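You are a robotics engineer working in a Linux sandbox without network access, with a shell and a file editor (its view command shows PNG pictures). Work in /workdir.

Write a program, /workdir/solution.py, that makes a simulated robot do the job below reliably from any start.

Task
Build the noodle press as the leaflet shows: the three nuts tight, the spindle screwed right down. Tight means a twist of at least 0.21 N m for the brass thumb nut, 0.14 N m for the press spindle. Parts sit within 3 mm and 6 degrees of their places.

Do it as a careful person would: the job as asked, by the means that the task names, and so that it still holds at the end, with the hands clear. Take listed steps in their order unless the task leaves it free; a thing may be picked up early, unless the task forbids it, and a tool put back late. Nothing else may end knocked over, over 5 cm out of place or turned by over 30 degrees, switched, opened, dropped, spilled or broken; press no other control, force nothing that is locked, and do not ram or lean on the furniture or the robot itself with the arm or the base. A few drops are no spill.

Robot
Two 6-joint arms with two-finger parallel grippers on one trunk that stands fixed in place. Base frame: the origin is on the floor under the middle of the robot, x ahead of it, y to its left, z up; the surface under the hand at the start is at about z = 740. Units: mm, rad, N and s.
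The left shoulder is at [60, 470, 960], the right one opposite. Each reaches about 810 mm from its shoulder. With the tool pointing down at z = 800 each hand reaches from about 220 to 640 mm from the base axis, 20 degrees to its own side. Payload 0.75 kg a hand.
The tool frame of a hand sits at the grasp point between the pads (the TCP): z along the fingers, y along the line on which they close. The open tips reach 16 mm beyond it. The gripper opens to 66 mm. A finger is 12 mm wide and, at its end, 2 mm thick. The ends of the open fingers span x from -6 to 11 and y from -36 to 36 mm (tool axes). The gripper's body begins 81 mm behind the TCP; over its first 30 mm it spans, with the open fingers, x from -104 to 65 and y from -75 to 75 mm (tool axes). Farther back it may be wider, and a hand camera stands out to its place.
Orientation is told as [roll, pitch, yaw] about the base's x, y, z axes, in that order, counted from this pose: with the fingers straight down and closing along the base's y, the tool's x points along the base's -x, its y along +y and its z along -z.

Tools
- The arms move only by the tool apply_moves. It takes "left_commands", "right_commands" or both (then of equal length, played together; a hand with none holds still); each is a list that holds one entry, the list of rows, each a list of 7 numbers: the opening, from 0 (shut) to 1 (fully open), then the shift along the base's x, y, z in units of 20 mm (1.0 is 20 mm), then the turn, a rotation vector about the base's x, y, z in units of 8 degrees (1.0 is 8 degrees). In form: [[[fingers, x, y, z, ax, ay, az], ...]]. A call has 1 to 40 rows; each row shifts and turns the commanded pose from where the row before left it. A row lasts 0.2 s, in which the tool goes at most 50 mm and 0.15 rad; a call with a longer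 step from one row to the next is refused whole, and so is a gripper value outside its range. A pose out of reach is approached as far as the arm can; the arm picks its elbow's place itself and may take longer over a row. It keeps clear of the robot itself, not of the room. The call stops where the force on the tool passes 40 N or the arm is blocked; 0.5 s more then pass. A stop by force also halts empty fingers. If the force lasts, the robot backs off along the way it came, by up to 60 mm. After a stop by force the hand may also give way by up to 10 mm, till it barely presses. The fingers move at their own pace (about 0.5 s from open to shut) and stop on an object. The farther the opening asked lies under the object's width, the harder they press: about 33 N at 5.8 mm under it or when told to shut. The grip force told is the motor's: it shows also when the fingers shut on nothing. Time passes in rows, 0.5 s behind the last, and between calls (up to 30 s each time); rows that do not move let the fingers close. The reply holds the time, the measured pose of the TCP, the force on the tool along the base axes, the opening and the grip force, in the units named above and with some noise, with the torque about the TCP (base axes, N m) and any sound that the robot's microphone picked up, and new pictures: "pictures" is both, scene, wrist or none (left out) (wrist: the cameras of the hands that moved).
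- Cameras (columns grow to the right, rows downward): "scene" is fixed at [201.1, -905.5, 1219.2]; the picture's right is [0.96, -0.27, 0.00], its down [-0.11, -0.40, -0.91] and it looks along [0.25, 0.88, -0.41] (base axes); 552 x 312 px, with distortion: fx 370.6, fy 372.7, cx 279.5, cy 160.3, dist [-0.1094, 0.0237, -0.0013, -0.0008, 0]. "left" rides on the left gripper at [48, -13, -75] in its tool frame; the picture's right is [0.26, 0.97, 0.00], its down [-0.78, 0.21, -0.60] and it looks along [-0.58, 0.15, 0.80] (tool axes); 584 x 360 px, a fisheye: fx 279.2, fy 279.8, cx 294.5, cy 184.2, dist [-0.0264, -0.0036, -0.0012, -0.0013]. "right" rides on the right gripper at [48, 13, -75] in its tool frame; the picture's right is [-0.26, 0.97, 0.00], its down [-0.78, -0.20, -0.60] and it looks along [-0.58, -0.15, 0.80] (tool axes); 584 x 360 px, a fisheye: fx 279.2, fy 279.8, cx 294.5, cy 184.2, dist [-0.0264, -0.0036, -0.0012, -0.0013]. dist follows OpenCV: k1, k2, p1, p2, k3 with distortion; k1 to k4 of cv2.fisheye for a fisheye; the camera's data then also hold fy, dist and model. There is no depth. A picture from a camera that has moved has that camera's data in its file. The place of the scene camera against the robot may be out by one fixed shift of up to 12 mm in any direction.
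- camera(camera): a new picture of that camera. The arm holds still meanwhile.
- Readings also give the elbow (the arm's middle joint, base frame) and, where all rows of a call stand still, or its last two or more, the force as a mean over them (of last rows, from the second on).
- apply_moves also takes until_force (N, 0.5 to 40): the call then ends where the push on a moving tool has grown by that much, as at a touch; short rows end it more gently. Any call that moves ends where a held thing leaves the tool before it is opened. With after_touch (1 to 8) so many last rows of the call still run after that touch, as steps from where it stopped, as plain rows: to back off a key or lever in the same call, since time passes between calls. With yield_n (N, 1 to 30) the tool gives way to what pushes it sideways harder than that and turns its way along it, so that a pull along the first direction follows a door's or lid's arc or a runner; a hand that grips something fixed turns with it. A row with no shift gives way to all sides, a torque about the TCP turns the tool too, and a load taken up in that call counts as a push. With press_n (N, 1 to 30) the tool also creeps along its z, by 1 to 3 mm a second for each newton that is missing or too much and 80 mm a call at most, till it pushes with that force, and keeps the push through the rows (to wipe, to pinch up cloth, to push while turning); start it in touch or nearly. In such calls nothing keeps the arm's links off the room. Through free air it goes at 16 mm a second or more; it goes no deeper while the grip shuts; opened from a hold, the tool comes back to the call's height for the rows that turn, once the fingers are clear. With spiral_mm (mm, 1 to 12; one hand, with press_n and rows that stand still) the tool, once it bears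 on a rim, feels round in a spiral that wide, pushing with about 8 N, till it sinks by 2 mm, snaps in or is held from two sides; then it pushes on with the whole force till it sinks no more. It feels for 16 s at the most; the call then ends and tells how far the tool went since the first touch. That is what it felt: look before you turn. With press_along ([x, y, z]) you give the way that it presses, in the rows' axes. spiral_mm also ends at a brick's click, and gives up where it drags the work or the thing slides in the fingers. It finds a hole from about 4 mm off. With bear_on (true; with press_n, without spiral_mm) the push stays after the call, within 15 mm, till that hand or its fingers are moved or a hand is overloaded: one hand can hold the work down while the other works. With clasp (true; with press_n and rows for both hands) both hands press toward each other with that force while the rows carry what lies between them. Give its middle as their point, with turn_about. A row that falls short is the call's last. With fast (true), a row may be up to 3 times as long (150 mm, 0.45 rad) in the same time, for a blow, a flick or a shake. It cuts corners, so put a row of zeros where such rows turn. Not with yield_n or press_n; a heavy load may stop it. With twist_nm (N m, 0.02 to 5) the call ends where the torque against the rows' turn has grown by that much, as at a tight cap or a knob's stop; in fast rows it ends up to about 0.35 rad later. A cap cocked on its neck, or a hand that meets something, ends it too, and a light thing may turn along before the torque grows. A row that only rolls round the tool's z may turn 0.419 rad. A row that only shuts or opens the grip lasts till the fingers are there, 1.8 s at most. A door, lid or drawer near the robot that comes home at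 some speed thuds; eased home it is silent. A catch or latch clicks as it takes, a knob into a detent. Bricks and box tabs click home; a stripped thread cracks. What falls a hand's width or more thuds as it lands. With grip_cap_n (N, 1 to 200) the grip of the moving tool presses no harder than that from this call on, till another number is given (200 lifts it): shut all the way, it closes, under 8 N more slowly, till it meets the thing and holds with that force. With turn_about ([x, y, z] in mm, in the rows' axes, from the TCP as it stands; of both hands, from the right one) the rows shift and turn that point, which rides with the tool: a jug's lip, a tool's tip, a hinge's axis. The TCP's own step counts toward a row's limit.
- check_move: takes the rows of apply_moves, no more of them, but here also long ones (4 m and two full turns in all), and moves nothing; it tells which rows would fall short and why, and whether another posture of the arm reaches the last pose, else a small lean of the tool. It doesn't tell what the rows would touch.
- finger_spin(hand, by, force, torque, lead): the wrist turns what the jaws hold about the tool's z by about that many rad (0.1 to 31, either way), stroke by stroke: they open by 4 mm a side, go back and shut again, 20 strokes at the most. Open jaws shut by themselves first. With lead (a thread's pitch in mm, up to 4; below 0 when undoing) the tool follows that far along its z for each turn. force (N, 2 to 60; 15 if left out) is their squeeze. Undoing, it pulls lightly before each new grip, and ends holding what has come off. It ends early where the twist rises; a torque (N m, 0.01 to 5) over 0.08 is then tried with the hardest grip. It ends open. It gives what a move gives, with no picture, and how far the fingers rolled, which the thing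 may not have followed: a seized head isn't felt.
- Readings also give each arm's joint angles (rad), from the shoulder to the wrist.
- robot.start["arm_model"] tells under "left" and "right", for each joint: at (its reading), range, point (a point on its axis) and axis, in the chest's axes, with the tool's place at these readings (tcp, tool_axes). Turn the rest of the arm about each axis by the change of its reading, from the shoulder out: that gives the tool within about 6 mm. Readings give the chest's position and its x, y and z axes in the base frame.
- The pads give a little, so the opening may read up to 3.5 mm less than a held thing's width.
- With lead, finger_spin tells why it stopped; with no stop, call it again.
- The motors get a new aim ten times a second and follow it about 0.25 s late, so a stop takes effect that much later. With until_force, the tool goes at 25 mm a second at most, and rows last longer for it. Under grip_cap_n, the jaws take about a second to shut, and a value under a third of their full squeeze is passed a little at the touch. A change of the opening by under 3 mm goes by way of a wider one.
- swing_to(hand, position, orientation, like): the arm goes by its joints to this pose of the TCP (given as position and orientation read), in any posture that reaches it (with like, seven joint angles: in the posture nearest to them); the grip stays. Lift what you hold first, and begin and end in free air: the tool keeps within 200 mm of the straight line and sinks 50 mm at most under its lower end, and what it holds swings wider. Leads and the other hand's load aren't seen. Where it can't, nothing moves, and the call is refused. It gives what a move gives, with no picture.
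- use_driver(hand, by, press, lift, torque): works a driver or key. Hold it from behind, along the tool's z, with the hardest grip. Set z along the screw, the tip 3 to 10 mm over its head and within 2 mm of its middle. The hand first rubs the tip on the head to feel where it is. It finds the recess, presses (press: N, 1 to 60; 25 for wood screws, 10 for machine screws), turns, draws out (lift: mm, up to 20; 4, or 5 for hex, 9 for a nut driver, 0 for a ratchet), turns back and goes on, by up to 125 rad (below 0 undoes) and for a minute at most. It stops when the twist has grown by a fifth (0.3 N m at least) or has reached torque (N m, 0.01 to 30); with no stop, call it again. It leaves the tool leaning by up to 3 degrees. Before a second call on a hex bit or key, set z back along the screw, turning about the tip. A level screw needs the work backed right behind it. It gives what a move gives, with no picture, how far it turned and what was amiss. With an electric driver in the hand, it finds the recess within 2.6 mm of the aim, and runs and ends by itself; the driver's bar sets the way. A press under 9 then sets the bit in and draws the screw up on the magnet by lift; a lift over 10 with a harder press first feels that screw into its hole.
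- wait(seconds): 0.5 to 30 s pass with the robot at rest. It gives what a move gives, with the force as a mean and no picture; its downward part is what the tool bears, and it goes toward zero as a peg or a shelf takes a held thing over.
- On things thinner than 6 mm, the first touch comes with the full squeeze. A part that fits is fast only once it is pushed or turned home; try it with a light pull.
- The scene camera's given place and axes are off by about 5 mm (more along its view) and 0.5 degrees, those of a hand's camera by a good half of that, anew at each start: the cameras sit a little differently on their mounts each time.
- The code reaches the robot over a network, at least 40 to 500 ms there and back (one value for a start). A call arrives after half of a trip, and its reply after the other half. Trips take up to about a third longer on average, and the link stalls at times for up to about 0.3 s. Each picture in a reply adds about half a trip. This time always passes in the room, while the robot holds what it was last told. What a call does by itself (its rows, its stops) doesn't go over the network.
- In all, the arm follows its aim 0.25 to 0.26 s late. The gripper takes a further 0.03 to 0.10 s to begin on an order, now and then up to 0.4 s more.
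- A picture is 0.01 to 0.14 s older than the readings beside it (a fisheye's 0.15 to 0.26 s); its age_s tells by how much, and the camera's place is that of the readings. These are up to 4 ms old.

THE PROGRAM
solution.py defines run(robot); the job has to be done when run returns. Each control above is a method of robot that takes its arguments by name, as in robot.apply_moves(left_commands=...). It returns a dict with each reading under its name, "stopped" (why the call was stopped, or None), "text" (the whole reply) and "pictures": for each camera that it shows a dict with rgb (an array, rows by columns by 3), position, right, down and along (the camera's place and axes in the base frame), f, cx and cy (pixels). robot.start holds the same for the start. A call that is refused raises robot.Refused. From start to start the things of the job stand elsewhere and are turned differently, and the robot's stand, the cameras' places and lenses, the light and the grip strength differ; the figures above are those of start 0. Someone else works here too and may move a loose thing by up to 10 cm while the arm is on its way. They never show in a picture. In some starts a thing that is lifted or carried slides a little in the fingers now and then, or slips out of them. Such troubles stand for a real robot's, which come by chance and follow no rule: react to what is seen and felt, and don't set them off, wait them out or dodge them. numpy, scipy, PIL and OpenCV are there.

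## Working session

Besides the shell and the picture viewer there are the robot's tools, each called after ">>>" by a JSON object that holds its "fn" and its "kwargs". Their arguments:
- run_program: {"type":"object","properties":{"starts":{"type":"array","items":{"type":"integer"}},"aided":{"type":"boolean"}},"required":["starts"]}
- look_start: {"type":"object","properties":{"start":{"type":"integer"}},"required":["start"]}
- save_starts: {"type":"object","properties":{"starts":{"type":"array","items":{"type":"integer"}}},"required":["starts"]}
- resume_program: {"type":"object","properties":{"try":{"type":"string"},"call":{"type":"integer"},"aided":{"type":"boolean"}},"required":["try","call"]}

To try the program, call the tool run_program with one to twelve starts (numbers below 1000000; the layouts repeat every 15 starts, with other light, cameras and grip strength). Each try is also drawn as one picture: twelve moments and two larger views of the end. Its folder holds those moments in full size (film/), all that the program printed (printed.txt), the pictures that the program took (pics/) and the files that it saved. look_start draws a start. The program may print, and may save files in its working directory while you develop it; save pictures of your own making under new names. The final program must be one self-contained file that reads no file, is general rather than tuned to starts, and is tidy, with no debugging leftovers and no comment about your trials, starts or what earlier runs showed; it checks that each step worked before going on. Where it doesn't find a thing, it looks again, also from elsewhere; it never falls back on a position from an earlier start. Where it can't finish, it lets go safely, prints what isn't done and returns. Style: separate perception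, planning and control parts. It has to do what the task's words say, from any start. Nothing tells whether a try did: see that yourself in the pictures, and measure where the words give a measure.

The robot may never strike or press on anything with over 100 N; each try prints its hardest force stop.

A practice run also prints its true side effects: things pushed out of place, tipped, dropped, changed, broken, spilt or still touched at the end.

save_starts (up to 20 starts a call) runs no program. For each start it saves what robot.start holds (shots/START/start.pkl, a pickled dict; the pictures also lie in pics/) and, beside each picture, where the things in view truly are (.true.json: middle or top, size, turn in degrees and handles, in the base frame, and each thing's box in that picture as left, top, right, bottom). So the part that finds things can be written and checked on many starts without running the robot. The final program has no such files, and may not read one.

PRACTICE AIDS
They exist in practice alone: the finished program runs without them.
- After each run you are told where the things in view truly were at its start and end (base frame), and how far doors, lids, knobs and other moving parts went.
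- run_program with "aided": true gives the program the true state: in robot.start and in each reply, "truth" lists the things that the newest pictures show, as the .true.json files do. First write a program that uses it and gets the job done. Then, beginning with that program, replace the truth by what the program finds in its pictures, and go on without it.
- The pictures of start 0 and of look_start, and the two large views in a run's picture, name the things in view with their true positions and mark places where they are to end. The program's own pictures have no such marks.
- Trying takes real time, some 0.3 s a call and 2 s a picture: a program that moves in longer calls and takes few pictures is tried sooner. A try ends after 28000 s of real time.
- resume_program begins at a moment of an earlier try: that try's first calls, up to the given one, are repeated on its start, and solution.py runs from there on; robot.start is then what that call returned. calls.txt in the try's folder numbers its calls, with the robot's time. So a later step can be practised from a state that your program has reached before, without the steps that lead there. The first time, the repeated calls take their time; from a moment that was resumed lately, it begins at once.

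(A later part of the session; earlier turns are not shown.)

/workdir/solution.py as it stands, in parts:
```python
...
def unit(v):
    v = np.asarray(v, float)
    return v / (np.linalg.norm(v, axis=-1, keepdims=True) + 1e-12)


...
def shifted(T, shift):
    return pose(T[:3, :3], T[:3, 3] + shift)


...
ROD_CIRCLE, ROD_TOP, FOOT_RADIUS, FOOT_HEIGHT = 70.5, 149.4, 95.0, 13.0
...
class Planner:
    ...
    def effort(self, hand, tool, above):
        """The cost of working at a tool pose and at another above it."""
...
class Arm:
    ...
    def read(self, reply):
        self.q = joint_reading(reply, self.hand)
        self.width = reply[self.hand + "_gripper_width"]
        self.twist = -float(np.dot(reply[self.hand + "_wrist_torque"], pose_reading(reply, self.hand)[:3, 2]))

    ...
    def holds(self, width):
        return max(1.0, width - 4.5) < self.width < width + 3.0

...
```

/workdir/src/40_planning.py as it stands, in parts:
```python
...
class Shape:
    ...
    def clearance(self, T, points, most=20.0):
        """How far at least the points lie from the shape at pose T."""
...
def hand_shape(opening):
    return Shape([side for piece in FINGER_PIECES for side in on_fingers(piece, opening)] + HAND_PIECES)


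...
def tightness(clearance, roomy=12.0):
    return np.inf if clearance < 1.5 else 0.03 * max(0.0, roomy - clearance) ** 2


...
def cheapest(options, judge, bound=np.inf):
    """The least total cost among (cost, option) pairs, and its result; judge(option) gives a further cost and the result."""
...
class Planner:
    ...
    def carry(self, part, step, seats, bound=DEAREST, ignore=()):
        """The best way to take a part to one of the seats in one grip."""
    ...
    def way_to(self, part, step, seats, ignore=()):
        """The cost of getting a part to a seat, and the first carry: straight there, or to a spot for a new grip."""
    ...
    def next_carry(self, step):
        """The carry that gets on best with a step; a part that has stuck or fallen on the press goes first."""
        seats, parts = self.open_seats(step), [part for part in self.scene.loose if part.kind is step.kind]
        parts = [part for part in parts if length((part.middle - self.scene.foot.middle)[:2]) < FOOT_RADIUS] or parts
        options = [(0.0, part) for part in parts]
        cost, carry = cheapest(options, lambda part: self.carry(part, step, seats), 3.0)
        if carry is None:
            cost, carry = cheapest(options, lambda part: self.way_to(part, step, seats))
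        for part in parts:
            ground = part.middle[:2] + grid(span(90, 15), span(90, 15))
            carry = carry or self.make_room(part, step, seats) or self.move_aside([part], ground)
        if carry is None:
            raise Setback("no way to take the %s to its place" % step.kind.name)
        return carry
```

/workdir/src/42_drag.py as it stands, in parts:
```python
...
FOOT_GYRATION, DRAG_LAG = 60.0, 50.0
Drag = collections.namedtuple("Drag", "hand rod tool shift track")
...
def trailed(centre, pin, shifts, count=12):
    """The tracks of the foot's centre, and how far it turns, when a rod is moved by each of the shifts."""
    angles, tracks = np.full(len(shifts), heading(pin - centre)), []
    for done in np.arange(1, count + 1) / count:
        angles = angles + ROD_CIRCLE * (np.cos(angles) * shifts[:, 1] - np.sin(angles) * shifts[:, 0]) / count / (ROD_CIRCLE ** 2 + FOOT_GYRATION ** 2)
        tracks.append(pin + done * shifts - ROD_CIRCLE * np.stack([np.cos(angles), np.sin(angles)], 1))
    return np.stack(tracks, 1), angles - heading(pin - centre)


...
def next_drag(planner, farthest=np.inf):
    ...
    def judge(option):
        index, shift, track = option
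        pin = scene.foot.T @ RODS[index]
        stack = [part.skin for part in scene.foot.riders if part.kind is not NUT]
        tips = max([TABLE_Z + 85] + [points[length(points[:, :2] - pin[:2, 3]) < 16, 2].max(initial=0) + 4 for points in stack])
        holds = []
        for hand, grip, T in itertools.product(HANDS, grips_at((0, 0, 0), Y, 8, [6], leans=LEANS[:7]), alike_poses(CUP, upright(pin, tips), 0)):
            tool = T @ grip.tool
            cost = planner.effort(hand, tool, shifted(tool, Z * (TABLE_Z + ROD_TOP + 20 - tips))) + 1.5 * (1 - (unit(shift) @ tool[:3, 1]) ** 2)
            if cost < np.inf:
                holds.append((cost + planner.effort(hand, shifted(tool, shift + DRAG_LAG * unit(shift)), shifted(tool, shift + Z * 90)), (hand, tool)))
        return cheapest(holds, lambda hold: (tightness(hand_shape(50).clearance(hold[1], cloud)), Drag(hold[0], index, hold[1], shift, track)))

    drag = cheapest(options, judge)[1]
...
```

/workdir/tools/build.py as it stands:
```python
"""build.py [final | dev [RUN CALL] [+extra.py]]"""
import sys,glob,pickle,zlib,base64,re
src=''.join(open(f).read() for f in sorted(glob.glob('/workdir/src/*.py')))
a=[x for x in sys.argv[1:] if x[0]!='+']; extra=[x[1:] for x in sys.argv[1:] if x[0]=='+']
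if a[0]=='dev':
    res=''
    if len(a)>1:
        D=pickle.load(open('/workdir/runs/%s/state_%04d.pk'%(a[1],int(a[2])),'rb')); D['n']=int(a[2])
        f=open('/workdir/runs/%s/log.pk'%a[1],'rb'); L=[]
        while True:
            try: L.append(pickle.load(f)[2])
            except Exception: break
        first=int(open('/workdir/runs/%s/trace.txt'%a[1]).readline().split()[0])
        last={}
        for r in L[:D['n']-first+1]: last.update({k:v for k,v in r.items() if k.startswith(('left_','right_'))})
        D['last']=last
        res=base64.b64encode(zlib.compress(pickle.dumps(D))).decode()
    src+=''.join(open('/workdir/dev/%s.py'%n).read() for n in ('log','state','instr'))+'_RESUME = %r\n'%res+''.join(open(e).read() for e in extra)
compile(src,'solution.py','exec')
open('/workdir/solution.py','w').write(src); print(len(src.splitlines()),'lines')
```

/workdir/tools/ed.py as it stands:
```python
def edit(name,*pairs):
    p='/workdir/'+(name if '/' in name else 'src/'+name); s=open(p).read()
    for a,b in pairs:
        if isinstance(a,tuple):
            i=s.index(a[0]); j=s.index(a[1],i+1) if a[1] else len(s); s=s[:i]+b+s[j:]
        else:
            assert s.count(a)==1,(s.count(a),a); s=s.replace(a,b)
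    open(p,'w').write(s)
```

```bash
cd /workdir && export OPENBLAS_NUM_THREADS=1 && sed -n '1721p;1758p' solution.py && python - <<'E'
exec(open('/workdir/tools/ed.py').read())
edit('40_planning.py',("cost, carry = cheapest(options, lambda part: self.carry(part, step, seats), 3.0)","carry = cheapest(options, lambda part: self.carry(part, step, seats), 3.0)[1]"),
("cost, carry = cheapest(options, lambda part: self.way_to(part, step, seats))","carry = cheapest(options, lambda part: self.way_to(part, step, seats))[1]"))
edit('42_drag.py',("""        angles = angles + ROD_CIRCLE * (np.cos(angles) * shifts[:, 1] - np.sin(angles) * shifts[:, 0]) / count / (ROD_CIRCLE ** 2 + FOOT_GYRATION ** 2)
""","""        across = np.cos(angles) * shifts[:, 1] - np.sin(angles) * shifts[:, 0]
        angles = angles + ROD_CIRCLE * across / count / (ROD_CIRCLE ** 2 + FOOT_GYRATION ** 2)
"""),
("""        return cheapest(holds, lambda hold: (tightness(hand_shape(50).clearance(hold[1], cloud)), Drag(hold[0], index, hold[1], shift, track)))
""","""        return cheapest(holds, lambda hold: (tightness(hand_shape(50).clearance(hold[1], cloud)), Drag(hold[0], index, hold[1], shift, track)))
"""))
E
python tools/build.py final; awk '{ if (length($0) > 150) print NR": "$0 }' solution.py
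```

```text
        angles = angles + ROD_CIRCLE * (np.cos(angles) * shifts[:, 1] - np.sin(angles) * shifts[:, 0]) / count / (ROD_CIRCLE ** 2 + FOOT_GYRATION ** 2)
                holds.append((cost + planner.effort(hand, shifted(tool, shift + DRAG_LAG * unit(shift)), shifted(tool, shift + Z * 90)), (hand, tool)))
2498 lines
1759:                 holds.append((cost + planner.effort(hand, shifted(tool, shift + DRAG_LAG * unit(shift)), shifted(tool, shift + Z * 90)), (hand, tool)))
```

```bash
cd /workdir && export OPENBLAS_NUM_THREADS=1 && python - <<'E'
exec(open('/workdir/tools/ed.py').read())
edit('42_drag.py',("""                holds.append((cost + planner.effort(hand, shifted(tool, shift + DRAG_LAG * unit(shift)), shifted(tool, shift + Z * 90)), (hand, tool)))
""","""                cost += planner.effort(hand, shifted(tool, shift + DRAG_LAG * unit(shift)), shifted(tool, shift + Z * 90))
                holds.append((cost, (hand, tool)))
"""))
E
python tools/mock.py 7 2 0 2>&1 | tail -3; python tools/build.py final; rm -rf bak/src_025; cp -r src bak/src_025; cp solution.py bak/solution_025.py; md5sum solution.py
```

```text
A press spindle is home, tightened with 0.43 N m.
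The noodle press is built.
sim 1066 s, 471 calls, cpu 52
2499 lines
3bf6a8a14843613022eb2bb2b8b93e03  solution.py
```

>>> {"fn": "run_program", "kwargs": {"starts": [135,136,137,138,139,140,141,142,143,144,145,146], "aided": false}}

```text
start 135: the program ran to its end; ended at 1709 s after 747 calls; force stops 0; side effects: none; picture: runs/025_start135/film.png
truly, at the start (base frame, mm): iron press foot middle [475.0, 5.0, 814.0], turned -89.0 degrees; catch dish middle [375.0, -298.0, 761.0], turned 93.0 degrees; long steel sleeve middle [434.0, 130.0, 780.0], turned -10.0 degrees; short black sleeve middle [311.0, 367.0, 772.0], turned -113.0 degrees; long steel sleeve middle [478.0, 160.0, 780.0], turned 1.0 degrees; short black sleeve middle [318.0, 212.0, 772.0], turned -77.0 degrees; long steel sleeve middle [665.0, 204.0, 749.0], turned 90.0 degrees; short black sleeve middle [535.0, 169.0, 772.0], turned -28.0 degrees; red cup holder middle [542.0, 387.0, 754.0], turned -138.0 degrees; brass noodle cup middle [370.0, -415.0, 773.0], turned 146.0 degrees; piston middle [317.0, 432.0, 776.0], turned -110.0 degrees; blue bridge middle [540.0, -346.0, 762.0], turned -147.0 degrees; brass thumb nut middle [529.0, 260.0, 757.0], turned 90.0 degrees; brass thumb nut middle [458.0, 200.0, 757.0], turned 76.0 degrees; brass thumb nut middle [384.0, 163.0, 757.0], turned 104.0 degrees; press spindle middle [462.0, -161.0, 782.0], turned 161.0 degrees
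truly, at the end (base frame, mm): iron press foot middle [356.0, 6.0, 814.0], turned -24.0 degrees; catch dish middle [357.0, 7.0, 764.0], turned 23.0 degrees; long steel sleeve middle [385.0, 69.0, 783.0], turned -103.0 degrees; short black sleeve middle [397.0, -51.0, 843.0], turned 132.0 degrees; long steel sleeve middle [287.0, -2.0, 783.0], turned -10.0 degrees; short black sleeve middle [385.0, 70.0, 843.0], turned -89.0 degrees; long steel sleeve middle [398.0, -51.0, 783.0], turned -14.0 degrees; short black sleeve middle [286.0, -1.0, 843.0], turned -64.0 degrees; red cup holder middle [340.0, 3.0, 817.0], turned 96.0 degrees; brass noodle cup middle [357.0, 5.0, 818.0], turned -48.0 degrees; piston middle [356.0, 5.0, 828.0], turned 138.0 degrees; blue bridge middle [366.0, -9.0, 878.0], turned -144.0 degrees; brass thumb nut middle [287.0, -1.0, 883.0], turned 44.0 degrees; brass thumb nut middle [385.0, 70.0, 883.0], turned 8.0 degrees; brass thumb nut middle [397.0, -51.0, 883.0], turned -134.0 degrees; press spindle middle [356.0, 5.0, 894.0], turned 103.0 degrees
Setback: not found: piston
The right hand has put a catch dish in its place.
The left hand has put a long steel sleeve in its place.
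The left hand has put a long steel sleeve in its place.
The left hand has set a long steel sleeve aside.
The left hand has put a long steel sleeve in its place.
The left hand has put a red cup holder in its place.
The right hand has put a brass cup in its place.
The left hand has put a piston in its place.
The left hand has put a short black sleeve in its place.
The left hand has put a short black sleeve in its place.
The left hand has put a short black sleeve in its place.
The right hand has put a blue bridge in its place.
The left hand has put a brass thumb nut in its place.
The left hand has put a brass thumb nut in its place.
The left hand has put a brass thumb nut in its place.
A brass thumb nut is home, tightened with 0.36 N m.
A brass thumb nut is home, tightened with 0.34 N m.
A brass thumb nut is home, tightened with 0.33 N m.
The right hand has put a press spindle in its place.
A press spindle is home, tightened with 0.45 N m.
The noodle press is built.

start 136: the program ran to its end; ended at 1567 s after 754 calls; force stops 0; side effects: none; picture: runs/025_start136/film.png
truly, at the start (base frame, mm): iron press foot middle [465.0, 0.0, 814.0], turned -90.0 degrees; catch dish middle [339.0, -316.0, 761.0], turned 74.0 degrees; long steel sleeve middle [525.0, 202.0, 780.0], turned 52.0 degrees; short black sleeve middle [343.0, 50.0, 762.0], turned 175.0 degrees; long steel sleeve middle [306.0, 319.0, 780.0], turned -145.0 degrees; short black sleeve middle [288.0, 153.0, 772.0], turned 115.0 degrees; long steel sleeve middle [608.0, 42.0, 770.0], turned -46.0 degrees; short black sleeve middle [305.0, 18.0, 762.0], turned -10.0 degrees; red cup holder middle [528.0, 399.0, 754.0], turned -105.0 degrees; brass noodle cup middle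 [383.0, -186.0, 775.0], turned -101.0 degrees; piston middle [364.0, 174.0, 781.0], turned -93.0 degrees; blue bridge middle [525.0, -382.0, 762.0], turned -29.0 degrees; brass thumb nut middle [479.0, 190.0, 757.0], turned 152.0 degrees; brass thumb nut middle [464.0, 255.0, 757.0], turned -57.0 degrees; brass thumb nut middle [423.0, 162.0, 757.0], turned 54.0 degrees; press spindle middle [480.0, -169.0, 782.0], turned 21.0 degrees
truly, at the end (base frame, mm): iron press foot middle [366.0, -26.0, 814.0], turned -156.0 degrees; catch dish middle [366.0, -26.0, 764.0], turned -83.0 degrees; long steel sleeve middle [296.0, -20.0, 783.0], turned 16.0 degrees; short black sleeve middle [394.0, -91.0, 843.0], turned 134.0 degrees; long steel sleeve middle [407.0, 30.0, 783.0], turned 133.0 degrees; short black sleeve middle [407.0, 30.0, 843.0], turned 67.0 degrees; long steel sleeve middle [394.0, -90.0, 783.0], turned -83.0 degrees; short black sleeve middle [296.0, -19.0, 843.0], turned 44.0 degrees; red cup holder middle [373.0, -42.0, 817.0], turned -156.0 degrees; brass noodle cup middle [365.0, -26.0, 818.0], turned -74.0 degrees; piston middle [365.0, -25.0, 828.0], turned -115.0 degrees; blue bridge middle [376.0, -13.0, 878.0], turned -36.0 degrees; brass thumb nut middle [407.0, 30.0, 883.0], turned 129.0 degrees; brass thumb nut middle [394.0, -90.0, 883.0], turned 28.0 degrees; brass thumb nut middle [296.0, -19.0, 883.0], turned 22.0 degrees; press spindle middle [366.0, -27.0, 894.0], turned 24.0 degrees
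The left hand has set a short black sleeve aside.
The left hand has set a short black sleeve aside.
The right hand has put a catch dish in its place.
The left hand has put a long steel sleeve in its place.
The left hand has put a long steel sleeve in its place.
The left hand has set a long steel sleeve aside.
The right hand has put a long steel sleeve in its place.
The left hand has put a red cup holder in its place.
Setback: the brass cup does not lie as it did
The right hand has put a brass cup in its place.
The left hand has put a piston in its place.
The left hand has put a short black sleeve in its place.
The right hand has put a short black sleeve in its place.
The left hand has put a short black sleeve in its place.
The right hand has put a blue bridge in its place.
The left hand has put a brass thumb nut in its place.
The left hand has put a brass thumb nut in its place.
The left hand has put a brass thumb nut in its place.
A brass thumb nut is home, tightened with 0.40 N m.
A brass thumb nut is home, tightened with 0.33 N m.
A brass thumb nut is home, tightened with 0.33 N m.
The right hand has put a press spindle in its place.
A press spindle is home, tightened with 0.41 N m.
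The noodle press is built.

start 137: the program ran to its end; ended at 1710 s after 765 calls; force stops 0; side effects: none; picture: runs/025_start137/film.png
truly, at the start (base frame, mm): iron press foot middle [415.0, -50.0, 814.0], turned -90.0 degrees; catch dish middle [274.0, -429.0, 761.0], turned -62.0 degrees; long steel sleeve middle [288.0, 184.0, 780.0], turned 116.0 degrees; short black sleeve middle [470.0, 375.0, 762.0], turned 133.0 degrees; long steel sleeve middle [388.0, 200.0, 780.0], turned -79.0 degrees; short black sleeve middle [343.0, 114.0, 772.0], turned -61.0 degrees; long steel sleeve middle [274.0, 356.0, 780.0], turned -56.0 degrees; short black sleeve middle [391.0, 322.0, 772.0], turned 36.0 degrees; red cup holder middle [488.0, 262.0, 754.0], turned -90.0 degrees; brass noodle cup middle [255.0, -245.0, 775.0], turned 28.0 degrees; piston middle [382.0, 389.0, 771.0], turned -134.0 degrees; blue bridge middle [461.0, -364.0, 762.0], turned 17.0 degrees; brass thumb nut middle [562.0, 145.0, 757.0], turned -25.0 degrees; brass thumb nut middle [482.0, 128.0, 757.0], turned -5.0 degrees; brass thumb nut middle [416.0, 152.0, 757.0], turned 3.0 degrees; press spindle middle [504.0, -213.0, 782.0], turned 30.0 degrees
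truly, at the end (base frame, mm): iron press foot middle [388.0, -50.0, 814.0], turned -113.0 degrees; catch dish middle [388.0, -48.0, 764.0], turned 59.0 degrees; long steel sleeve middle [332.0, -92.0, 783.0], turned -127.0 degrees; short black sleeve middle [333.0, -92.0, 843.0], turned -171.0 degrees; short black sleeve middle [380.0, 19.0, 843.0], turned -69.0 degrees; long steel sleeve middle [454.0, -77.0, 783.0], turned -99.0 degrees; short black sleeve middle [453.0, -76.0, 843.0], turned -27.0 degrees; red cup holder middle [386.0, -32.0, 817.0], turned 7.0 degrees; brass noodle cup middle [388.0, -49.0, 818.0], turned -11.0 degrees; piston middle [388.0, -50.0, 828.0], turned -25.0 degrees; blue bridge middle [386.0, -32.0, 878.0], turned 7.0 degrees; brass thumb nut middle [333.0, -92.0, 883.0], turned -49.0 degrees; brass thumb nut middle [453.0, -77.0, 883.0], turned -26.0 degrees; brass thumb nut middle [380.0, 20.0, 883.0], turned -96.0 degrees; press spindle middle [388.0, -49.0, 894.0], turned 103.0 degrees; press parts board middle [380.0, -322.0, 756.0], turned -90.0 degrees
The right hand has put a catch dish in its place.
The left hand has put a long steel sleeve in its place.
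The left hand has put a long steel sleeve in its place.
The left hand has set a long steel sleeve aside.
The right hand has put a long steel sleeve in its place.
The left hand has put a red cup holder in its place.
The right hand has put a brass cup in its place.
The left hand has put a piston in its place.
The left hand has put a short black sleeve in its place.
The left hand has put a short black sleeve in its place.
The left hand has set a short black sleeve aside.
The right hand has put a short black sleeve in its place.
The right hand has put a blue bridge in its place.
The left hand has put a brass thumb nut in its place.
The left hand has put a brass thumb nut in its place.
The left hand has set a brass thumb nut aside.
The right hand has put a brass thumb nut in its place.
A brass thumb nut is home, tightened with 0.28 N m.
A brass thumb nut is home, tightened with 0.33 N m.
A brass thumb nut is home, tightened with 0.35 N m.
The right hand has put a press spindle in its place.
A press spindle is home, tightened with 0.39 N m.
The noodle press is built.

start 138: the program ran to its end; ended at 1720 s after 788 calls; force stops 0; side effects: none; picture: runs/025_start138/film.png
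truly, at the start (base frame, mm): iron press foot middle [475.0, -14.0, 814.0], turned -91.0 degrees; catch dish middle [362.0, -403.0, 761.0], turned 125.0 degrees; long steel sleeve middle [302.0, 426.0, 770.0], turned -12.0 degrees; short black sleeve middle [370.0, 293.0, 772.0], turned -96.0 degrees; long steel sleeve middle [418.0, 417.0, 770.0], turned 69.0 degrees; short black sleeve middle [295.0, 289.0, 772.0], turned -47.0 degrees; long steel sleeve middle [597.0, 114.0, 770.0], turned -84.0 degrees; short black sleeve middle [615.0, 75.0, 762.0], turned -100.0 degrees; red cup holder middle [539.0, 269.0, 754.0], turned 178.0 degrees; brass noodle cup middle [407.0, -175.0, 775.0], turned 34.0 degrees; piston middle [307.0, 368.0, 781.0], turned 177.0 degrees; blue bridge middle [606.0, -391.0, 762.0], turned -103.0 degrees; brass thumb nut middle [580.0, 167.0, 757.0], turned -90.0 degrees; brass thumb nut middle [521.0, 130.0, 757.0], turned 26.0 degrees; brass thumb nut middle [450.0, 167.0, 757.0], turned -90.0 degrees; press spindle middle [540.0, -172.0, 782.0], turned -90.0 degrees
truly, at the end (base frame, mm): iron press foot middle [384.0, 34.0, 814.0], turned -38.0 degrees; catch dish middle [384.0, 34.0, 764.0], turned -29.0 degrees; short black sleeve middle [315.0, 43.0, 843.0], turned -132.0 degrees; long steel sleeve middle [314.0, 44.0, 783.0], turned 25.0 degrees; short black sleeve middle [427.0, 89.0, 843.0], turned -63.0 degrees; long steel sleeve middle [410.0, -31.0, 783.0], turned -57.0 degrees; short black sleeve middle [410.0, -31.0, 843.0], turned -75.0 degrees; red cup holder middle [367.0, 37.0, 817.0], turned 82.0 degrees; brass noodle cup middle [384.0, 34.0, 818.0], turned -59.0 degrees; piston middle [384.0, 33.0, 828.0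], turned -143.0 degrees; blue bridge middle [395.0, 48.0, 878.0], turned -38.0 degrees; brass thumb nut middle [410.0, -31.0, 883.0], turned -109.0 degrees; brass thumb nut middle [427.0, 89.0, 883.0], turned 20.0 degrees; brass thumb nut middle [315.0, 44.0, 883.0], turned -94.0 degrees; press spindle middle [384.0, 34.0, 894.0], turned -13.0 degrees; press parts board middle [456.0, 270.0, 751.0], turned -91.0 degrees
The right hand has put a catch dish in its place.
The left hand has put a long steel sleeve in its place.
Setback: the left arm was stopped in row 8 (left hand): the held thing left the tool; the commanded pose is now the measured one
The left hand has put a long steel sleeve in its place.
The left hand has put a long steel sleeve in its place.
The left hand has put a red cup holder in its place.
The right hand has put a brass cup in its place.
The left hand has put a piston in its place.
The left hand has put a short black sleeve in its place.
The left hand has put a short black sleeve in its place.
The left hand has put a short black sleeve in its place.
The right hand has put a blue bridge in its place.
The left hand has put a brass thumb nut in its place.
The left hand has put a brass thumb nut in its place.
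The left hand has put a brass thumb nut in its place.
A brass thumb nut is home, tightened with 0.34 N m.
A brass thumb nut is home, tightened with 0.39 N m.
A brass thumb nut is home, tightened with 0.36 N m.
Setback: the right arm was led out of its reach
The right hand has put a press spindle in its place.
A press spindle is home, tightened with 0.81 N m.
The noodle press is built.

start 139: the program ran to its end; ended at 1767 s after 807 calls; force stops 0; side effects: none; picture: runs/025_start139/film.png
truly, at the start (base frame, mm): iron press foot middle [465.0, 0.0, 814.0], turned -90.0 degrees; catch dish middle [386.0, -418.0, 761.0], turned 9.0 degrees; long steel sleeve middle [409.0, 277.0, 780.0], turned -56.0 degrees; short black sleeve middle [301.0, 257.0, 772.0], turned 141.0 degrees; long steel sleeve middle [473.0, 452.0, 749.0], turned 174.0 degrees; short black sleeve middle [361.0, 354.0, 772.0], turned -47.0 degrees; long steel sleeve middle [301.0, 415.0, 770.0], turned -60.0 degrees; short black sleeve middle [314.0, 330.0, 772.0], turned -170.0 degrees; red cup holder middle [554.0, 322.0, 754.0], turned -7.0 degrees; brass noodle cup middle [322.0, -216.0, 775.0], turned -144.0 degrees; piston middle [312.0, 33.0, 771.0], turned 69.0 degrees; blue bridge middle [559.0, -381.0, 762.0], turned -73.0 degrees; brass thumb nut middle [610.0, 131.0, 750.0], turned -150.0 degrees; brass thumb nut middle [518.0, 209.0, 757.0], turned 144.0 degrees; brass thumb nut middle [439.0, 134.0, 757.0], turned 83.0 degrees; press spindle middle [532.0, -152.0, 782.0], turned -68.0 degrees
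truly, at the end (base frame, mm): iron press foot middle [374.0, -25.0, 814.0], turned -153.0 degrees; catch dish middle [374.0, -26.0, 764.0], turned -162.0 degrees; long steel sleeve middle [411.0, 33.0, 783.0], turned -74.0 degrees; short black sleeve middle [304.0, -22.0, 843.0], turned -147.0 degrees; long steel sleeve middle [406.0, -88.0, 783.0], turned -77.0 degrees; short black sleeve middle [406.0, -88.0, 843.0], turned -55.0 degrees; long steel sleeve middle [304.0, -22.0, 783.0], turned 177.0 degrees; short black sleeve middle [412.0, 34.0, 843.0], turned 60.0 degrees; red cup holder middle [382.0, -40.0, 817.0], turned -153.0 degrees; brass noodle cup middle [373.0, -25.0, 818.0], turned -160.0 degrees; piston middle [373.0, -24.0, 828.0], turned -95.0 degrees; blue bridge middle [382.0, -41.0, 878.0], turned -153.0 degrees; brass thumb nut middle [406.0, -88.0, 883.0], turned 85.0 degrees; brass thumb nut middle [411.0, 33.0, 883.0], turned 131.0 degrees; brass thumb nut middle [304.0, -22.0, 883.0], turned 101.0 degrees; press spindle middle [374.0, -25.0, 894.0], turned -71.0 degrees
The left hand has set a piston aside.
Setback: the catch dish does not lie as it did
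The right hand has put a catch dish in its place.
The left hand has put a long steel sleeve in its place.
The left hand has put a long steel sleeve in its place.
The left hand has set a long steel sleeve aside.
The right hand has put a long steel sleeve in its place.
The left hand has put a red cup holder in its place.
Setback: the brass cup does not lie as it did
The right hand has put a brass cup in its place.
The left hand has put a piston in its place.
The left hand has put a short black sleeve in its place.
Setback: the left arm was stopped in row 18 (left hand): the held thing left the tool; the commanded pose is now the measured one
The left hand has put a short black sleeve in its place.
The left hand has set a short black sleeve aside.
The right hand has put a short black sleeve in its place.
The right hand has put a blue bridge in its place.
The left hand has put a brass thumb nut in its place.
The left hand has put a brass thumb nut in its place.
The left hand has set a brass thumb nut aside.
The right hand has put a brass thumb nut in its place.
A brass thumb nut is home, tightened with 0.38 N m.
A brass thumb nut is home, tightened with 0.39 N m.
A brass thumb nut is home, tightened with 0.38 N m.
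The right hand has put a press spindle in its place.
A press spindle is home, tightened with 0.34 N m.
The noodle press is built.

start 140: the program ran to its end; ended at 1814 s after 776 calls; force stops 0; side effects: none; picture: runs/025_start140/film.png
truly, at the start (base frame, mm): iron press foot middle [457.0, -188.0, 814.0], turned -88.0 degrees; catch dish middle [384.0, -574.0, 761.0], turned 3.0 degrees; long steel sleeve middle [545.0, 66.0, 780.0], turned 11.0 degrees; short black sleeve middle [414.0, 223.0, 762.0], turned 80.0 degrees; long steel sleeve middle [321.0, 245.0, 749.0], turned -2.0 degrees; short black sleeve middle [326.0, -169.0, 762.0], turned 147.0 degrees; long steel sleeve middle [327.0, -103.0, 770.0], turned 107.0 degrees; short black sleeve middle [608.0, 74.0, 772.0], turned 158.0 degrees; red cup holder middle [518.0, 188.0, 754.0], turned -174.0 degrees; brass noodle cup middle [359.0, -352.0, 775.0], turned 93.0 degrees; piston middle [408.0, -28.0, 781.0], turned 150.0 degrees; blue bridge middle [530.0, -517.0, 762.0], turned -177.0 degrees; brass thumb nut middle [607.0, -125.0, 747.0], turned -168.0 degrees; brass thumb nut middle [527.0, 6.0, 757.0], turned -134.0 degrees; brass thumb nut middle [457.0, 62.0, 757.0], turned 98.0 degrees; press spindle middle [475.0, -392.0, 782.0], turned 108.0 degrees
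truly, at the end (base frame, mm): iron press foot middle [348.0, -155.0, 814.0], turned -69.0 degrees; catch dish middle [348.0, -157.0, 764.0], turned 176.0 degrees; long steel sleeve middle [337.0, -224.0, 783.0], turned -7.0 degrees; short black sleeve middle [294.0, -112.0, 843.0], turned -60.0 degrees; long steel sleeve middle [413.0, -130.0, 783.0], turned 7.0 degrees; short black sleeve middle [337.0, -225.0, 843.0], turned 137.0 degrees; long steel sleeve middle [294.0, -111.0, 783.0], turned 98.0 degrees; short black sleeve middle [413.0, -130.0, 843.0], turned -132.0 degrees; red cup holder middle [364.0, -149.0, 817.0], turned -69.0 degrees; brass noodle cup middle [348.0, -155.0, 818.0], turned 99.0 degrees; piston middle [348.0, -156.0, 828.0], turned 108.0 degrees; blue bridge middle [365.0, -148.0, 878.0], turned -69.0 degrees; brass thumb nut middle [338.0, -224.0, 883.0], turned -140.0 degrees; brass thumb nut middle [294.0, -111.0, 883.0], turned -171.0 degrees; brass thumb nut middle [413.0, -130.0, 883.0], turned 133.0 degrees; press spindle middle [349.0, -155.0, 894.0], turned 121.0 degrees
The right hand has set a short black sleeve aside.
The right hand has set a long steel sleeve aside.
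The right hand has put a catch dish in its place.
The right hand has put a long steel sleeve in its place.
The left hand has set a long steel sleeve aside.
The right hand has put a long steel sleeve in its place.
The left hand has set a long steel sleeve aside.
The right hand has put a long steel sleeve in its place.
The left hand has set a red cup holder aside.
Setback: the red cup holder has swung too far in the fingers
The left hand has put a red cup holder in its place.
The right hand has put a brass cup in its place.
The right hand has put a piston in its place.
The right hand has put a short black sleeve in its place.
The left hand has put a short black sleeve in its place.
The left hand has set a short black sleeve aside.
The right hand has put a short black sleeve in its place.
The right hand has put a blue bridge in its place.
The left hand has put a brass thumb nut in its place.
The right hand has put a brass thumb nut in its place.
The right hand has put a brass thumb nut in its place.
A brass thumb nut is home, tightened with 0.35 N m.
A brass thumb nut is home, tightened with 0.34 N m.
A brass thumb nut is home, tightened with 0.41 N m.
The right hand has put a press spindle in its place.
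A press spindle is home, tightened with 0.34 N m.
The noodle press is built.

start 141: the program ran to its end; ended at 1524 s after 733 calls; force stops 0; side effects: none; picture: runs/025_start141/film.png
truly, at the start (base frame, mm): iron press foot middle [438.0, -52.0, 814.0], turned -5.0 degrees; catch dish middle [299.0, -321.0, 761.0], turned -119.0 degrees; long steel sleeve middle [323.0, 206.0, 780.0], turned 107.0 degrees; short black sleeve middle [391.0, 259.0, 772.0], turned -106.0 degrees; long steel sleeve middle [263.0, 156.0, 780.0], turned 84.0 degrees; short black sleeve middle [299.0, 39.0, 762.0], turned 131.0 degrees; long steel sleeve middle [342.0, 352.0, 780.0], turned 176.0 degrees; short black sleeve middle [333.0, 137.0, 772.0], turned -176.0 degrees; red cup holder middle [487.0, 262.0, 754.0], turned -90.0 degrees; brass noodle cup middle [438.0, -293.0, 775.0], turned -136.0 degrees; piston middle [275.0, 100.0, 781.0], turned -17.0 degrees; blue bridge middle [519.0, -453.0, 762.0], turned 154.0 degrees; brass thumb nut middle [516.0, 86.0, 757.0], turned 27.0 degrees; brass thumb nut middle [465.0, 117.0, 757.0], turned -90.0 degrees; brass thumb nut middle [378.0, 149.0, 757.0], turned -110.0 degrees; press spindle middle [523.0, -200.0, 782.0], turned -92.0 degrees
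truly, at the end (base frame, mm): iron press foot middle [318.0, -38.0, 814.0], turned -57.0 degrees; catch dish middle [320.0, -37.0, 764.0], turned -65.0 degrees; long steel sleeve middle [256.0, -6.0, 783.0], turned 86.0 degrees; short black sleeve middle [377.0, 0.0, 843.0], turned -174.0 degrees; long steel sleeve middle [377.0, 0.0, 783.0], turned 133.0 degrees; short black sleeve middle [322.0, -108.0, 843.0], turned 90.0 degrees; long steel sleeve middle [322.0, -108.0, 783.0], turned 25.0 degrees; short black sleeve middle [256.0, -6.0, 843.0], turned 164.0 degrees; red cup holder middle [303.0, -29.0, 817.0], turned 63.0 degrees; brass noodle cup middle [319.0, -37.0, 818.0], turned -112.0 degrees; piston middle [319.0, -37.0, 828.0], turned -58.0 degrees; blue bridge middle [319.0, -54.0, 878.0], turned -177.0 degrees; brass thumb nut middle [377.0, 1.0, 883.0], turned 11.0 degrees; brass thumb nut middle [322.0, -107.0, 883.0], turned -69.0 degrees; brass thumb nut middle [256.0, -6.0, 883.0], turned -126.0 degrees; press spindle middle [319.0, -37.0, 894.0], turned -27.0 degrees
The right hand has set a short black sleeve aside.
The right hand has put a catch dish in its place.
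The left hand has put a long steel sleeve in its place.
The left hand has put a long steel sleeve in its place.
The left hand has put a long steel sleeve in its place.
The left hand has put a red cup holder in its place.
The right hand has put a brass cup in its place.
The left hand has put a piston in its place.
The left hand has put a short black sleeve in its place.
The right hand has put a short black sleeve in its place.
The left hand has put a short black sleeve in its place.
The right hand has put a blue bridge in its place.
The left hand has put a brass thumb nut in its place.
The left hand has put a brass thumb nut in its place.
The left hand has put a brass thumb nut in its place.
A brass thumb nut is home, tightened with 0.36 N m.
A brass thumb nut is home, tightened with 0.33 N m.
A brass thumb nut is home, tightened with 0.39 N m.
The right hand has put a press spindle in its place.
A press spindle is home, tightened with 0.45 N m.
The noodle press is built.

start 142: the program ran to its end; ended at 1813 s after 857 calls; force stops 0; side effects: none; picture: runs/025_start142/film.png
truly, at the start (base frame, mm): iron press foot middle [497.0, -57.0, 814.0], turned -87.0 degrees; catch dish middle [385.0, -351.0, 761.0], turned -176.0 degrees; long steel sleeve middle [358.0, 116.0, 780.0], turned -6.0 degrees; short black sleeve middle [442.0, 111.0, 772.0], turned -95.0 degrees; long steel sleeve middle [351.0, 64.0, 770.0], turned 63.0 degrees; short black sleeve middle [420.0, 52.0, 749.0], turned -177.0 degrees; long steel sleeve middle [351.0, 219.0, 780.0], turned 11.0 degrees; short black sleeve middle [554.0, 112.0, 772.0], turned 129.0 degrees; red cup holder middle [580.0, 290.0, 754.0], turned 57.0 degrees; brass noodle cup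 middle [476.0, -226.0, 775.0], turned -62.0 degrees; piston middle [363.0, 383.0, 776.0], turned -36.0 degrees; blue bridge middle [547.0, -387.0, 762.0], turned 94.0 degrees; brass thumb nut middle [639.0, 98.0, 757.0], turned -33.0 degrees; brass thumb nut middle [595.0, 148.0, 757.0], turned -179.0 degrees; brass thumb nut middle [454.0, 179.0, 757.0], turned 170.0 degrees; press spindle middle [649.0, -222.0, 782.0], turned 33.0 degrees
truly, at the end (base frame, mm): iron press foot middle [397.0, -55.0, 814.0], turned -105.0 degrees; catch dish middle [397.0, -53.0, 764.0], turned -39.0 degrees; long steel sleeve middle [348.0, -105.0, 783.0], turned 25.0 degrees; short black sleeve middle [378.0, 12.0, 843.0], turned -102.0 degrees; short black sleeve middle [464.0, -72.0, 843.0], turned -32.0 degrees; long steel sleeve middle [464.0, -72.0, 783.0], turned 58.0 degrees; short black sleeve middle [347.0, -105.0, 843.0], turned 116.0 degrees; red cup holder middle [392.0, -39.0, 817.0], turned 15.0 degrees; brass noodle cup middle [396.0, -56.0, 818.0], turned -142.0 degrees; piston middle [396.0, -57.0, 828.0], turned 168.0 degrees; blue bridge middle [384.0, -68.0, 878.0], turned 135.0 degrees; brass thumb nut middle [464.0, -73.0, 883.0], turned 170.0 degrees; brass thumb nut middle [348.0, -105.0, 883.0], turned 144.0 degrees; brass thumb nut middle [378.0, 12.0, 883.0], turned 144.0 degrees; press spindle middle [396.0, -55.0, 894.0], turned 88.0 degrees; press parts board middle [505.0, -317.0, 756.0], turned -90.0 degrees
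The left hand has set a short black sleeve aside.
The right hand has put a catch dish in its place.
The left hand has put a long steel sleeve in its place.
Setback: the right arm was stopped in row 9 (right hand): the held thing left the tool; the commanded pose is now the measured one
Setback: the right arm was stopped in row 11 (right hand): the held thing left the tool; the commanded pose is now the measured one
The left hand has put a long steel sleeve in its place.
The left hand has set a long steel sleeve aside.
The right hand has put a long steel sleeve in its place.
The left hand has put a red cup holder in its place.
Setback: the right arm was stopped in row 9 (right hand): the held thing left the tool; the commanded pose is now the measured one
The right hand has put a brass cup in its place.
The left hand has put a piston in its place.
The left hand has put a short black sleeve in its place.
The left hand has put a short black sleeve in its place.
The left hand has set a short black sleeve aside.
The right hand has put a short black sleeve in its place.
The right hand has put a blue bridge in its place.
The left hand has put a brass thumb nut in its place.
The left hand has put a brass thumb nut in its place.
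The left hand has put a brass thumb nut in its place.
A brass thumb nut is home, tightened with 0.36 N m.
A brass thumb nut is home, tightened with 0.35 N m.
A brass thumb nut is home, tightened with 0.33 N m.
The right hand has put a press spindle in its place.
A press spindle is home, tightened with 0.34 N m.
The noodle press is built.

start 143: the program ran to its end; ended at 1961 s after 838 calls; force stops 0; side effects: none; picture: runs/025_start143/film.png
truly, at the start (base frame, mm): iron press foot middle [415.0, -50.0, 814.0], turned -90.0 degrees; catch dish middle [299.0, -400.0, 761.0], turned -123.0 degrees; long steel sleeve middle [285.0, 141.0, 780.0], turned 42.0 degrees; short black sleeve middle [341.0, 115.0, 772.0], turned 28.0 degrees; long steel sleeve middle [369.0, 414.0, 770.0], turned 130.0 degrees; short black sleeve middle [415.0, 380.0, 749.0], turned -2.0 degrees; long steel sleeve middle [412.0, 238.0, 780.0], turned -55.0 degrees; short black sleeve middle [596.0, 117.0, 761.0], turned 95.0 degrees; red cup holder middle [531.0, 305.0, 754.0], turned -22.0 degrees; brass noodle cup middle [294.0, -204.0, 775.0], turned 4.0 degrees; piston middle [288.0, 383.0, 776.0], turned 119.0 degrees; blue bridge middle [467.0, -417.0, 762.0], turned -166.0 degrees; brass thumb nut middle [547.0, 41.0, 747.0], turned -42.0 degrees; brass thumb nut middle [465.0, 117.0, 757.0], turned -90.0 degrees; brass thumb nut middle [390.0, 154.0, 757.0], turned 38.0 degrees; press spindle middle [470.0, -214.0, 782.0], turned 103.0 degrees
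truly, at the end (base frame, mm): iron press foot middle [388.0, -32.0, 814.0], turned -115.0 degrees; catch dish middle [388.0, -31.0, 764.0], turned 36.0 degrees; long steel sleeve middle [451.0, -61.0, 783.0], turned 51.0 degrees; short black sleeve middle [382.0, 38.0, 843.0], turned -8.0 degrees; long steel sleeve middle [330.0, -72.0, 783.0], turned -160.0 degrees; short black sleeve middle [331.0, -73.0, 843.0], turned 127.0 degrees; red cup holder middle [374.0, -43.0, 817.0], turned 125.0 degrees; brass noodle cup middle [388.0, -33.0, 818.0], turned -132.0 degrees; piston middle [389.0, -33.0, 828.0], turned -51.0 degrees; blue bridge middle [373.0, -42.0, 878.0], turned 125.0 degrees; brass thumb nut middle [452.0, -61.0, 883.0], turned 63.0 degrees; brass thumb nut middle [382.0, 38.0, 883.0], turned -123.0 degrees; brass thumb nut middle [331.0, -72.0, 883.0], turned 22.0 degrees; press spindle middle [387.0, -32.0, 894.0], turned 122.0 degrees; press parts board middle [405.0, -317.0, 756.0], turned -90.0 degrees; press parts board middle [404.0, 217.0, 751.0], turned -90.0 degrees
The right hand has put a catch dish in its place.
The left hand has put a long steel sleeve in its place.
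Setback: the left arm was stopped in row 8 (left hand): the held thing left the tool; the commanded pose is now the measured one
The right hand has put a long steel sleeve in its place.
The left hand has put a long steel sleeve in its place.
The left hand has put a red cup holder in its place.
The right hand has put a brass cup in its place.
The left hand has put a piston in its place.
The left hand has put a short black sleeve in its place.
The left hand has set a short black sleeve aside.
The right hand has put a short black sleeve in its place.
The left hand has set a short black sleeve aside.
The left hand has set a short black sleeve aside.
The right hand has put a short black sleeve in its place.
The right hand has put a blue bridge in its place.
The left hand has put a brass thumb nut in its place.
The left hand has put a brass thumb nut in its place.
The left hand has set a brass thumb nut aside.
The right hand has put a brass thumb nut in its place.
A brass thumb nut is home, tightened with 0.35 N m.
A brass thumb nut is home, tightened with 0.39 N m.
A brass thumb nut is home, tightened with 0.33 N m.
The right hand has put a press spindle in its place.
A press spindle is home, tightened with 0.39 N m.
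The noodle press is built.

start 144: the program ran to its end; ended at 1736 s after 789 calls; force stops 0; side effects: none; picture: runs/025_start144/film.png
truly, at the start (base frame, mm): iron press foot middle [465.0, -100.0, 814.0], turned -90.0 degrees; catch dish middle [351.0, -391.0, 761.0], turned 10.0 degrees; long steel sleeve middle [304.0, 133.0, 780.0], turned -90.0 degrees; short black sleeve middle [531.0, 337.0, 749.0], turned -167.0 degrees; long steel sleeve middle [419.0, 357.0, 770.0], turned 151.0 degrees; short black sleeve middle [381.0, 245.0, 772.0], turned -109.0 degrees; long steel sleeve middle [430.0, 263.0, 780.0], turned 92.0 degrees; short black sleeve middle [319.0, 323.0, 762.0], turned 137.0 degrees; red cup holder middle [537.0, 212.0, 754.0], turned -90.0 degrees; brass noodle cup middle [411.0, -252.0, 775.0], turned 90.0 degrees; piston middle [318.0, -43.0, 771.0], turned -20.0 degrees; blue bridge middle [611.0, -460.0, 762.0], turned -137.0 degrees; brass thumb nut middle [509.0, 28.0, 757.0], turned -149.0 degrees; brass thumb nut middle [418.0, 128.0, 757.0], turned -23.0 degrees; brass thumb nut middle [387.0, 57.0, 757.0], turned 149.0 degrees; press spindle middle [561.0, -272.0, 782.0], turned -21.0 degrees
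truly, at the end (base frame, mm): iron press foot middle [365.0, -113.0, 814.0], turned -170.0 degrees; catch dish middle [365.0, -112.0, 764.0], turned 69.0 degrees; long steel sleeve middle [418.0, -67.0, 783.0], turned -174.0 degrees; short black sleeve middle [377.0, -182.0, 843.0], turned -139.0 degrees; long steel sleeve middle [378.0, -182.0, 783.0], turned 130.0 degrees; short black sleeve middle [299.0, -89.0, 843.0], turned -29.0 degrees; long steel sleeve middle [299.0, -90.0, 783.0], turned 152.0 degrees; short black sleeve middle [418.0, -67.0, 843.0], turned -116.0 degrees; red cup holder middle [379.0, -101.0, 817.0], turned -50.0 degrees; brass noodle cup middle [365.0, -112.0, 818.0], turned 137.0 degrees; piston middle [365.0, -112.0, 828.0], turned -21.0 degrees; blue bridge middle [369.0, -130.0, 878.0], turned -170.0 degrees; brass thumb nut middle [418.0, -67.0, 883.0], turned -169.0 degrees; brass thumb nut middle [299.0, -89.0, 883.0], turned -56.0 degrees; brass thumb nut middle [378.0, -182.0, 883.0], turned 137.0 degrees; press spindle middle [365.0, -113.0, 894.0], turned -42.0 degrees
Setback: the piston does not lie as it did
The right hand has set a piston aside.
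The right hand has put a catch dish in its place.
The left hand has put a long steel sleeve in its place.
The right hand has put a long steel sleeve in its place.
The left hand has set a long steel sleeve aside.
The right hand has put a long steel sleeve in its place.
Setback: the left arm was stopped in row 8 (left hand): the held thing left the tool; the commanded pose is now the measured one
The right hand has put a brass cup in its place.
The right hand has put a piston in its place.
The left hand has put a short black sleeve in its place.
The left hand has put a short black sleeve in its place.
The left hand has set a short black sleeve aside.
The right hand has put a short black sleeve in its place.
The right hand has put a blue bridge in its place.
The right hand has put a brass thumb nut in its place.
The left hand has put a brass thumb nut in its place.
The left hand has put a brass thumb nut in its place.
A brass thumb nut is home, tightened with 0.31 N m.
A brass thumb nut is home, tightened with 0.33 N m.
A brass thumb nut is home, tightened with 0.34 N m.
The right hand has put a press spindle in its place.
A press spindle is home, tightened with 0.47 N m.
The noodle press is built.

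start 145: the program ran to its end; ended at 1628 s after 748 calls; force stops 0; side effects: none; picture: runs/025_start145/film.png
truly, at the start (base frame, mm): iron press foot middle [465.0, 0.0, 814.0], turned -90.0 degrees; catch dish middle [379.0, -385.0, 761.0], turned -77.0 degrees; long steel sleeve middle [426.0, 404.0, 780.0], turned -17.0 degrees; short black sleeve middle [467.0, 422.0, 762.0], turned -19.0 degrees; long steel sleeve middle [367.0, 355.0, 780.0], turned -6.0 degrees; short black sleeve middle [303.0, 0.0, 762.0], turned -17.0 degrees; long steel sleeve middle [297.0, 290.0, 780.0], turned 106.0 degrees; short black sleeve middle [368.0, 181.0, 772.0], turned 119.0 degrees; red cup holder middle [538.0, 312.0, 754.0], turned -90.0 degrees; brass noodle cup middle [308.0, -244.0, 775.0], turned 59.0 degrees; piston middle [327.0, 440.0, 771.0], turned 169.0 degrees; blue bridge middle [552.0, -392.0, 762.0], turned -139.0 degrees; brass thumb nut middle [611.0, 205.0, 757.0], turned 75.0 degrees; brass thumb nut middle [482.0, 131.0, 757.0], turned 166.0 degrees; brass thumb nut middle [451.0, 204.0, 757.0], turned -126.0 degrees; press spindle middle [478.0, -147.0, 782.0], turned -60.0 degrees
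truly, at the end (base frame, mm): iron press foot middle [368.0, -27.0, 814.0], turned -152.0 degrees; catch dish middle [367.0, -28.0, 764.0], turned 137.0 degrees; long steel sleeve middle [405.0, 32.0, 783.0], turned -80.0 degrees; short black sleeve middle [401.0, -90.0, 843.0], turned -95.0 degrees; long steel sleeve middle [299.0, -24.0, 783.0], turned -91.0 degrees; short black sleeve middle [299.0, -25.0, 843.0], turned 60.0 degrees; long steel sleeve middle [401.0, -89.0, 783.0], turned -11.0 degrees; short black sleeve middle [406.0, 32.0, 843.0], turned 113.0 degrees; red cup holder middle [376.0, -43.0, 817.0], turned -152.0 degrees; brass noodle cup middle [368.0, -28.0, 818.0], turned 71.0 degrees; piston middle [368.0, -27.0, 828.0], turned -28.0 degrees; blue bridge middle [376.0, -43.0, 878.0], turned -152.0 degrees; brass thumb nut middle [401.0, -89.0, 883.0], turned 47.0 degrees; brass thumb nut middle [298.0, -24.0, 883.0], turned -144.0 degrees; brass thumb nut middle [406.0, 32.0, 883.0], turned -162.0 degrees; press spindle middle [368.0, -27.0, 894.0], turned -140.0 degrees
The left hand has set a short black sleeve aside.
The right hand has put a catch dish in its place.
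The left hand has put a long steel sleeve in its place.
The left hand has put a long steel sleeve in its place.
The left hand has set a long steel sleeve aside.
The right hand has put a long steel sleeve in its place.
The left hand has put a red cup holder in its place.
The right hand has put a brass cup in its place.
The left hand has put a piston in its place.
The left hand has put a short black sleeve in its place.
The left hand has put a short black sleeve in its place.
The left hand has set a short black sleeve aside.
The right hand has put a short black sleeve in its place.
The right hand has put a blue bridge in its place.
The left hand has put a brass thumb nut in its place.
The left hand has put a brass thumb nut in its place.
The left hand has put a brass thumb nut in its place.
A brass thumb nut is home, tightened with 0.34 N m.
A brass thumb nut is home, tightened with 0.36 N m.
A brass thumb nut is home, tightened with 0.34 N m.
The right hand has put a press spindle in its place.
A press spindle is home, tightened with 0.33 N m.
The noodle press is built.

start 146: the program ran to its end; ended at 1489 s after 640 calls; force stops 0; side effects: none; picture: runs/025_start146/film.png
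truly, at the start (base frame, mm): iron press foot middle [465.0, -100.0, 814.0], turned -90.0 degrees; catch dish middle [396.0, -463.0, 761.0], turned -12.0 degrees; long steel sleeve middle [367.0, 327.0, 770.0], turned -46.0 degrees; short black sleeve middle [305.0, 146.0, 772.0], turned 130.0 degrees; long steel sleeve middle [472.0, 116.0, 780.0], turned 105.0 degrees; short black sleeve middle [329.0, 91.0, 772.0], turned 81.0 degrees; long steel sleeve middle [390.0, 276.0, 780.0], turned 10.0 degrees; short black sleeve middle [327.0, 334.0, 762.0], turned -155.0 degrees; red cup holder middle [525.0, 291.0, 754.0], turned 51.0 degrees; brass noodle cup middle [329.0, -299.0, 775.0], turned 116.0 degrees; piston middle [388.0, 47.0, 781.0], turned 32.0 degrees; blue bridge middle [596.0, -423.0, 762.0], turned -179.0 degrees; brass thumb nut middle [583.0, 133.0, 757.0], turned 7.0 degrees; brass thumb nut middle [513.0, 28.0, 757.0], turned 39.0 degrees; brass thumb nut middle [450.0, 67.0, 757.0], turned -90.0 degrees; press spindle middle [562.0, -269.0, 782.0], turned -135.0 degrees
truly, at the end (base frame, mm): iron press foot middle [369.0, -115.0, 814.0], turned -165.0 degrees; catch dish middle [369.0, -116.0, 764.0], turned -53.0 degrees; long steel sleeve middle [386.0, -182.0, 783.0], turned -107.0 degrees; short black sleeve middle [387.0, -182.0, 843.0], turned 80.0 degrees; long steel sleeve middle [301.0, -97.0, 783.0], turned 56.0 degrees; short black sleeve middle [302.0, -97.0, 843.0], turned 73.0 degrees; long steel sleeve middle [418.0, -66.0, 783.0], turned -117.0 degrees; short black sleeve middle [418.0, -65.0, 843.0], turned 53.0 degrees; red cup holder middle [381.0, -103.0, 817.0], turned -45.0 degrees; brass noodle cup middle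 [368.0, -116.0, 818.0], turned 123.0 degrees; piston middle [368.0, -116.0, 828.0], turned 27.0 degrees; blue bridge middle [381.0, -103.0, 878.0], turned -45.0 degrees; brass thumb nut middle [418.0, -65.0, 883.0], turned -8.0 degrees; brass thumb nut middle [301.0, -97.0, 883.0], turned 8.0 degrees; brass thumb nut middle [387.0, -183.0, 883.0], turned -111.0 degrees; press spindle middle [368.0, -115.0, 894.0], turned -42.0 degrees
The right hand has put a catch dish in its place.
The left hand has put a long steel sleeve in its place.
The left hand has put a long steel sleeve in its place.
The left hand has set a long steel sleeve aside.
The right hand has put a long steel sleeve in its place.
The left hand has put a red cup holder in its place.
The right hand has put a brass cup in its place.
The right hand has put a piston in its place.
The right hand has put a short black sleeve in its place.
The right hand has put a short black sleeve in its place.
The left hand has put a short black sleeve in its place.
The right hand has put a blue bridge in its place.
The left hand has put a brass thumb nut in its place.
The left hand has put a brass thumb nut in its place.
The right hand has put a brass thumb nut in its place.
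A brass thumb nut is home, tightened with 0.38 N m.
A brass thumb nut is home, tightened with 0.41 N m.
A brass thumb nut is home, tightened with 0.36 N m.
The right hand has put a press spindle in its place.
A press spindle is home, tightened with 0.45 N m.
The noodle press is built.
```

```bash
cd /workdir && ls runs/025_start137 runs/025_start137/film | head -40; ls runs/025_start137/pics | tail -5; tail -5 runs/025_start137/calls.txt
```

```text
runs/025_start137:
calls.txt
film
film.png
pics
printed.txt
solution.py

runs/025_start137/film:
00_0s.png
01_44s.png
02_125s.png
03_179s.png
04_278s.png
05_389s.png
06_597s.png
07_821s.png
08_1026s.png
09_1205s.png
10_1483s.png
11_1710s.png
693_right.png
696_right.json
696_right.png
825_right.json
825_right.png
761 1699.0 s apply_moves
762 1700.0 s apply_moves
763 1702.1 s apply_moves
764 1702.3 s camera
765 1710.4 s apply_moves
```

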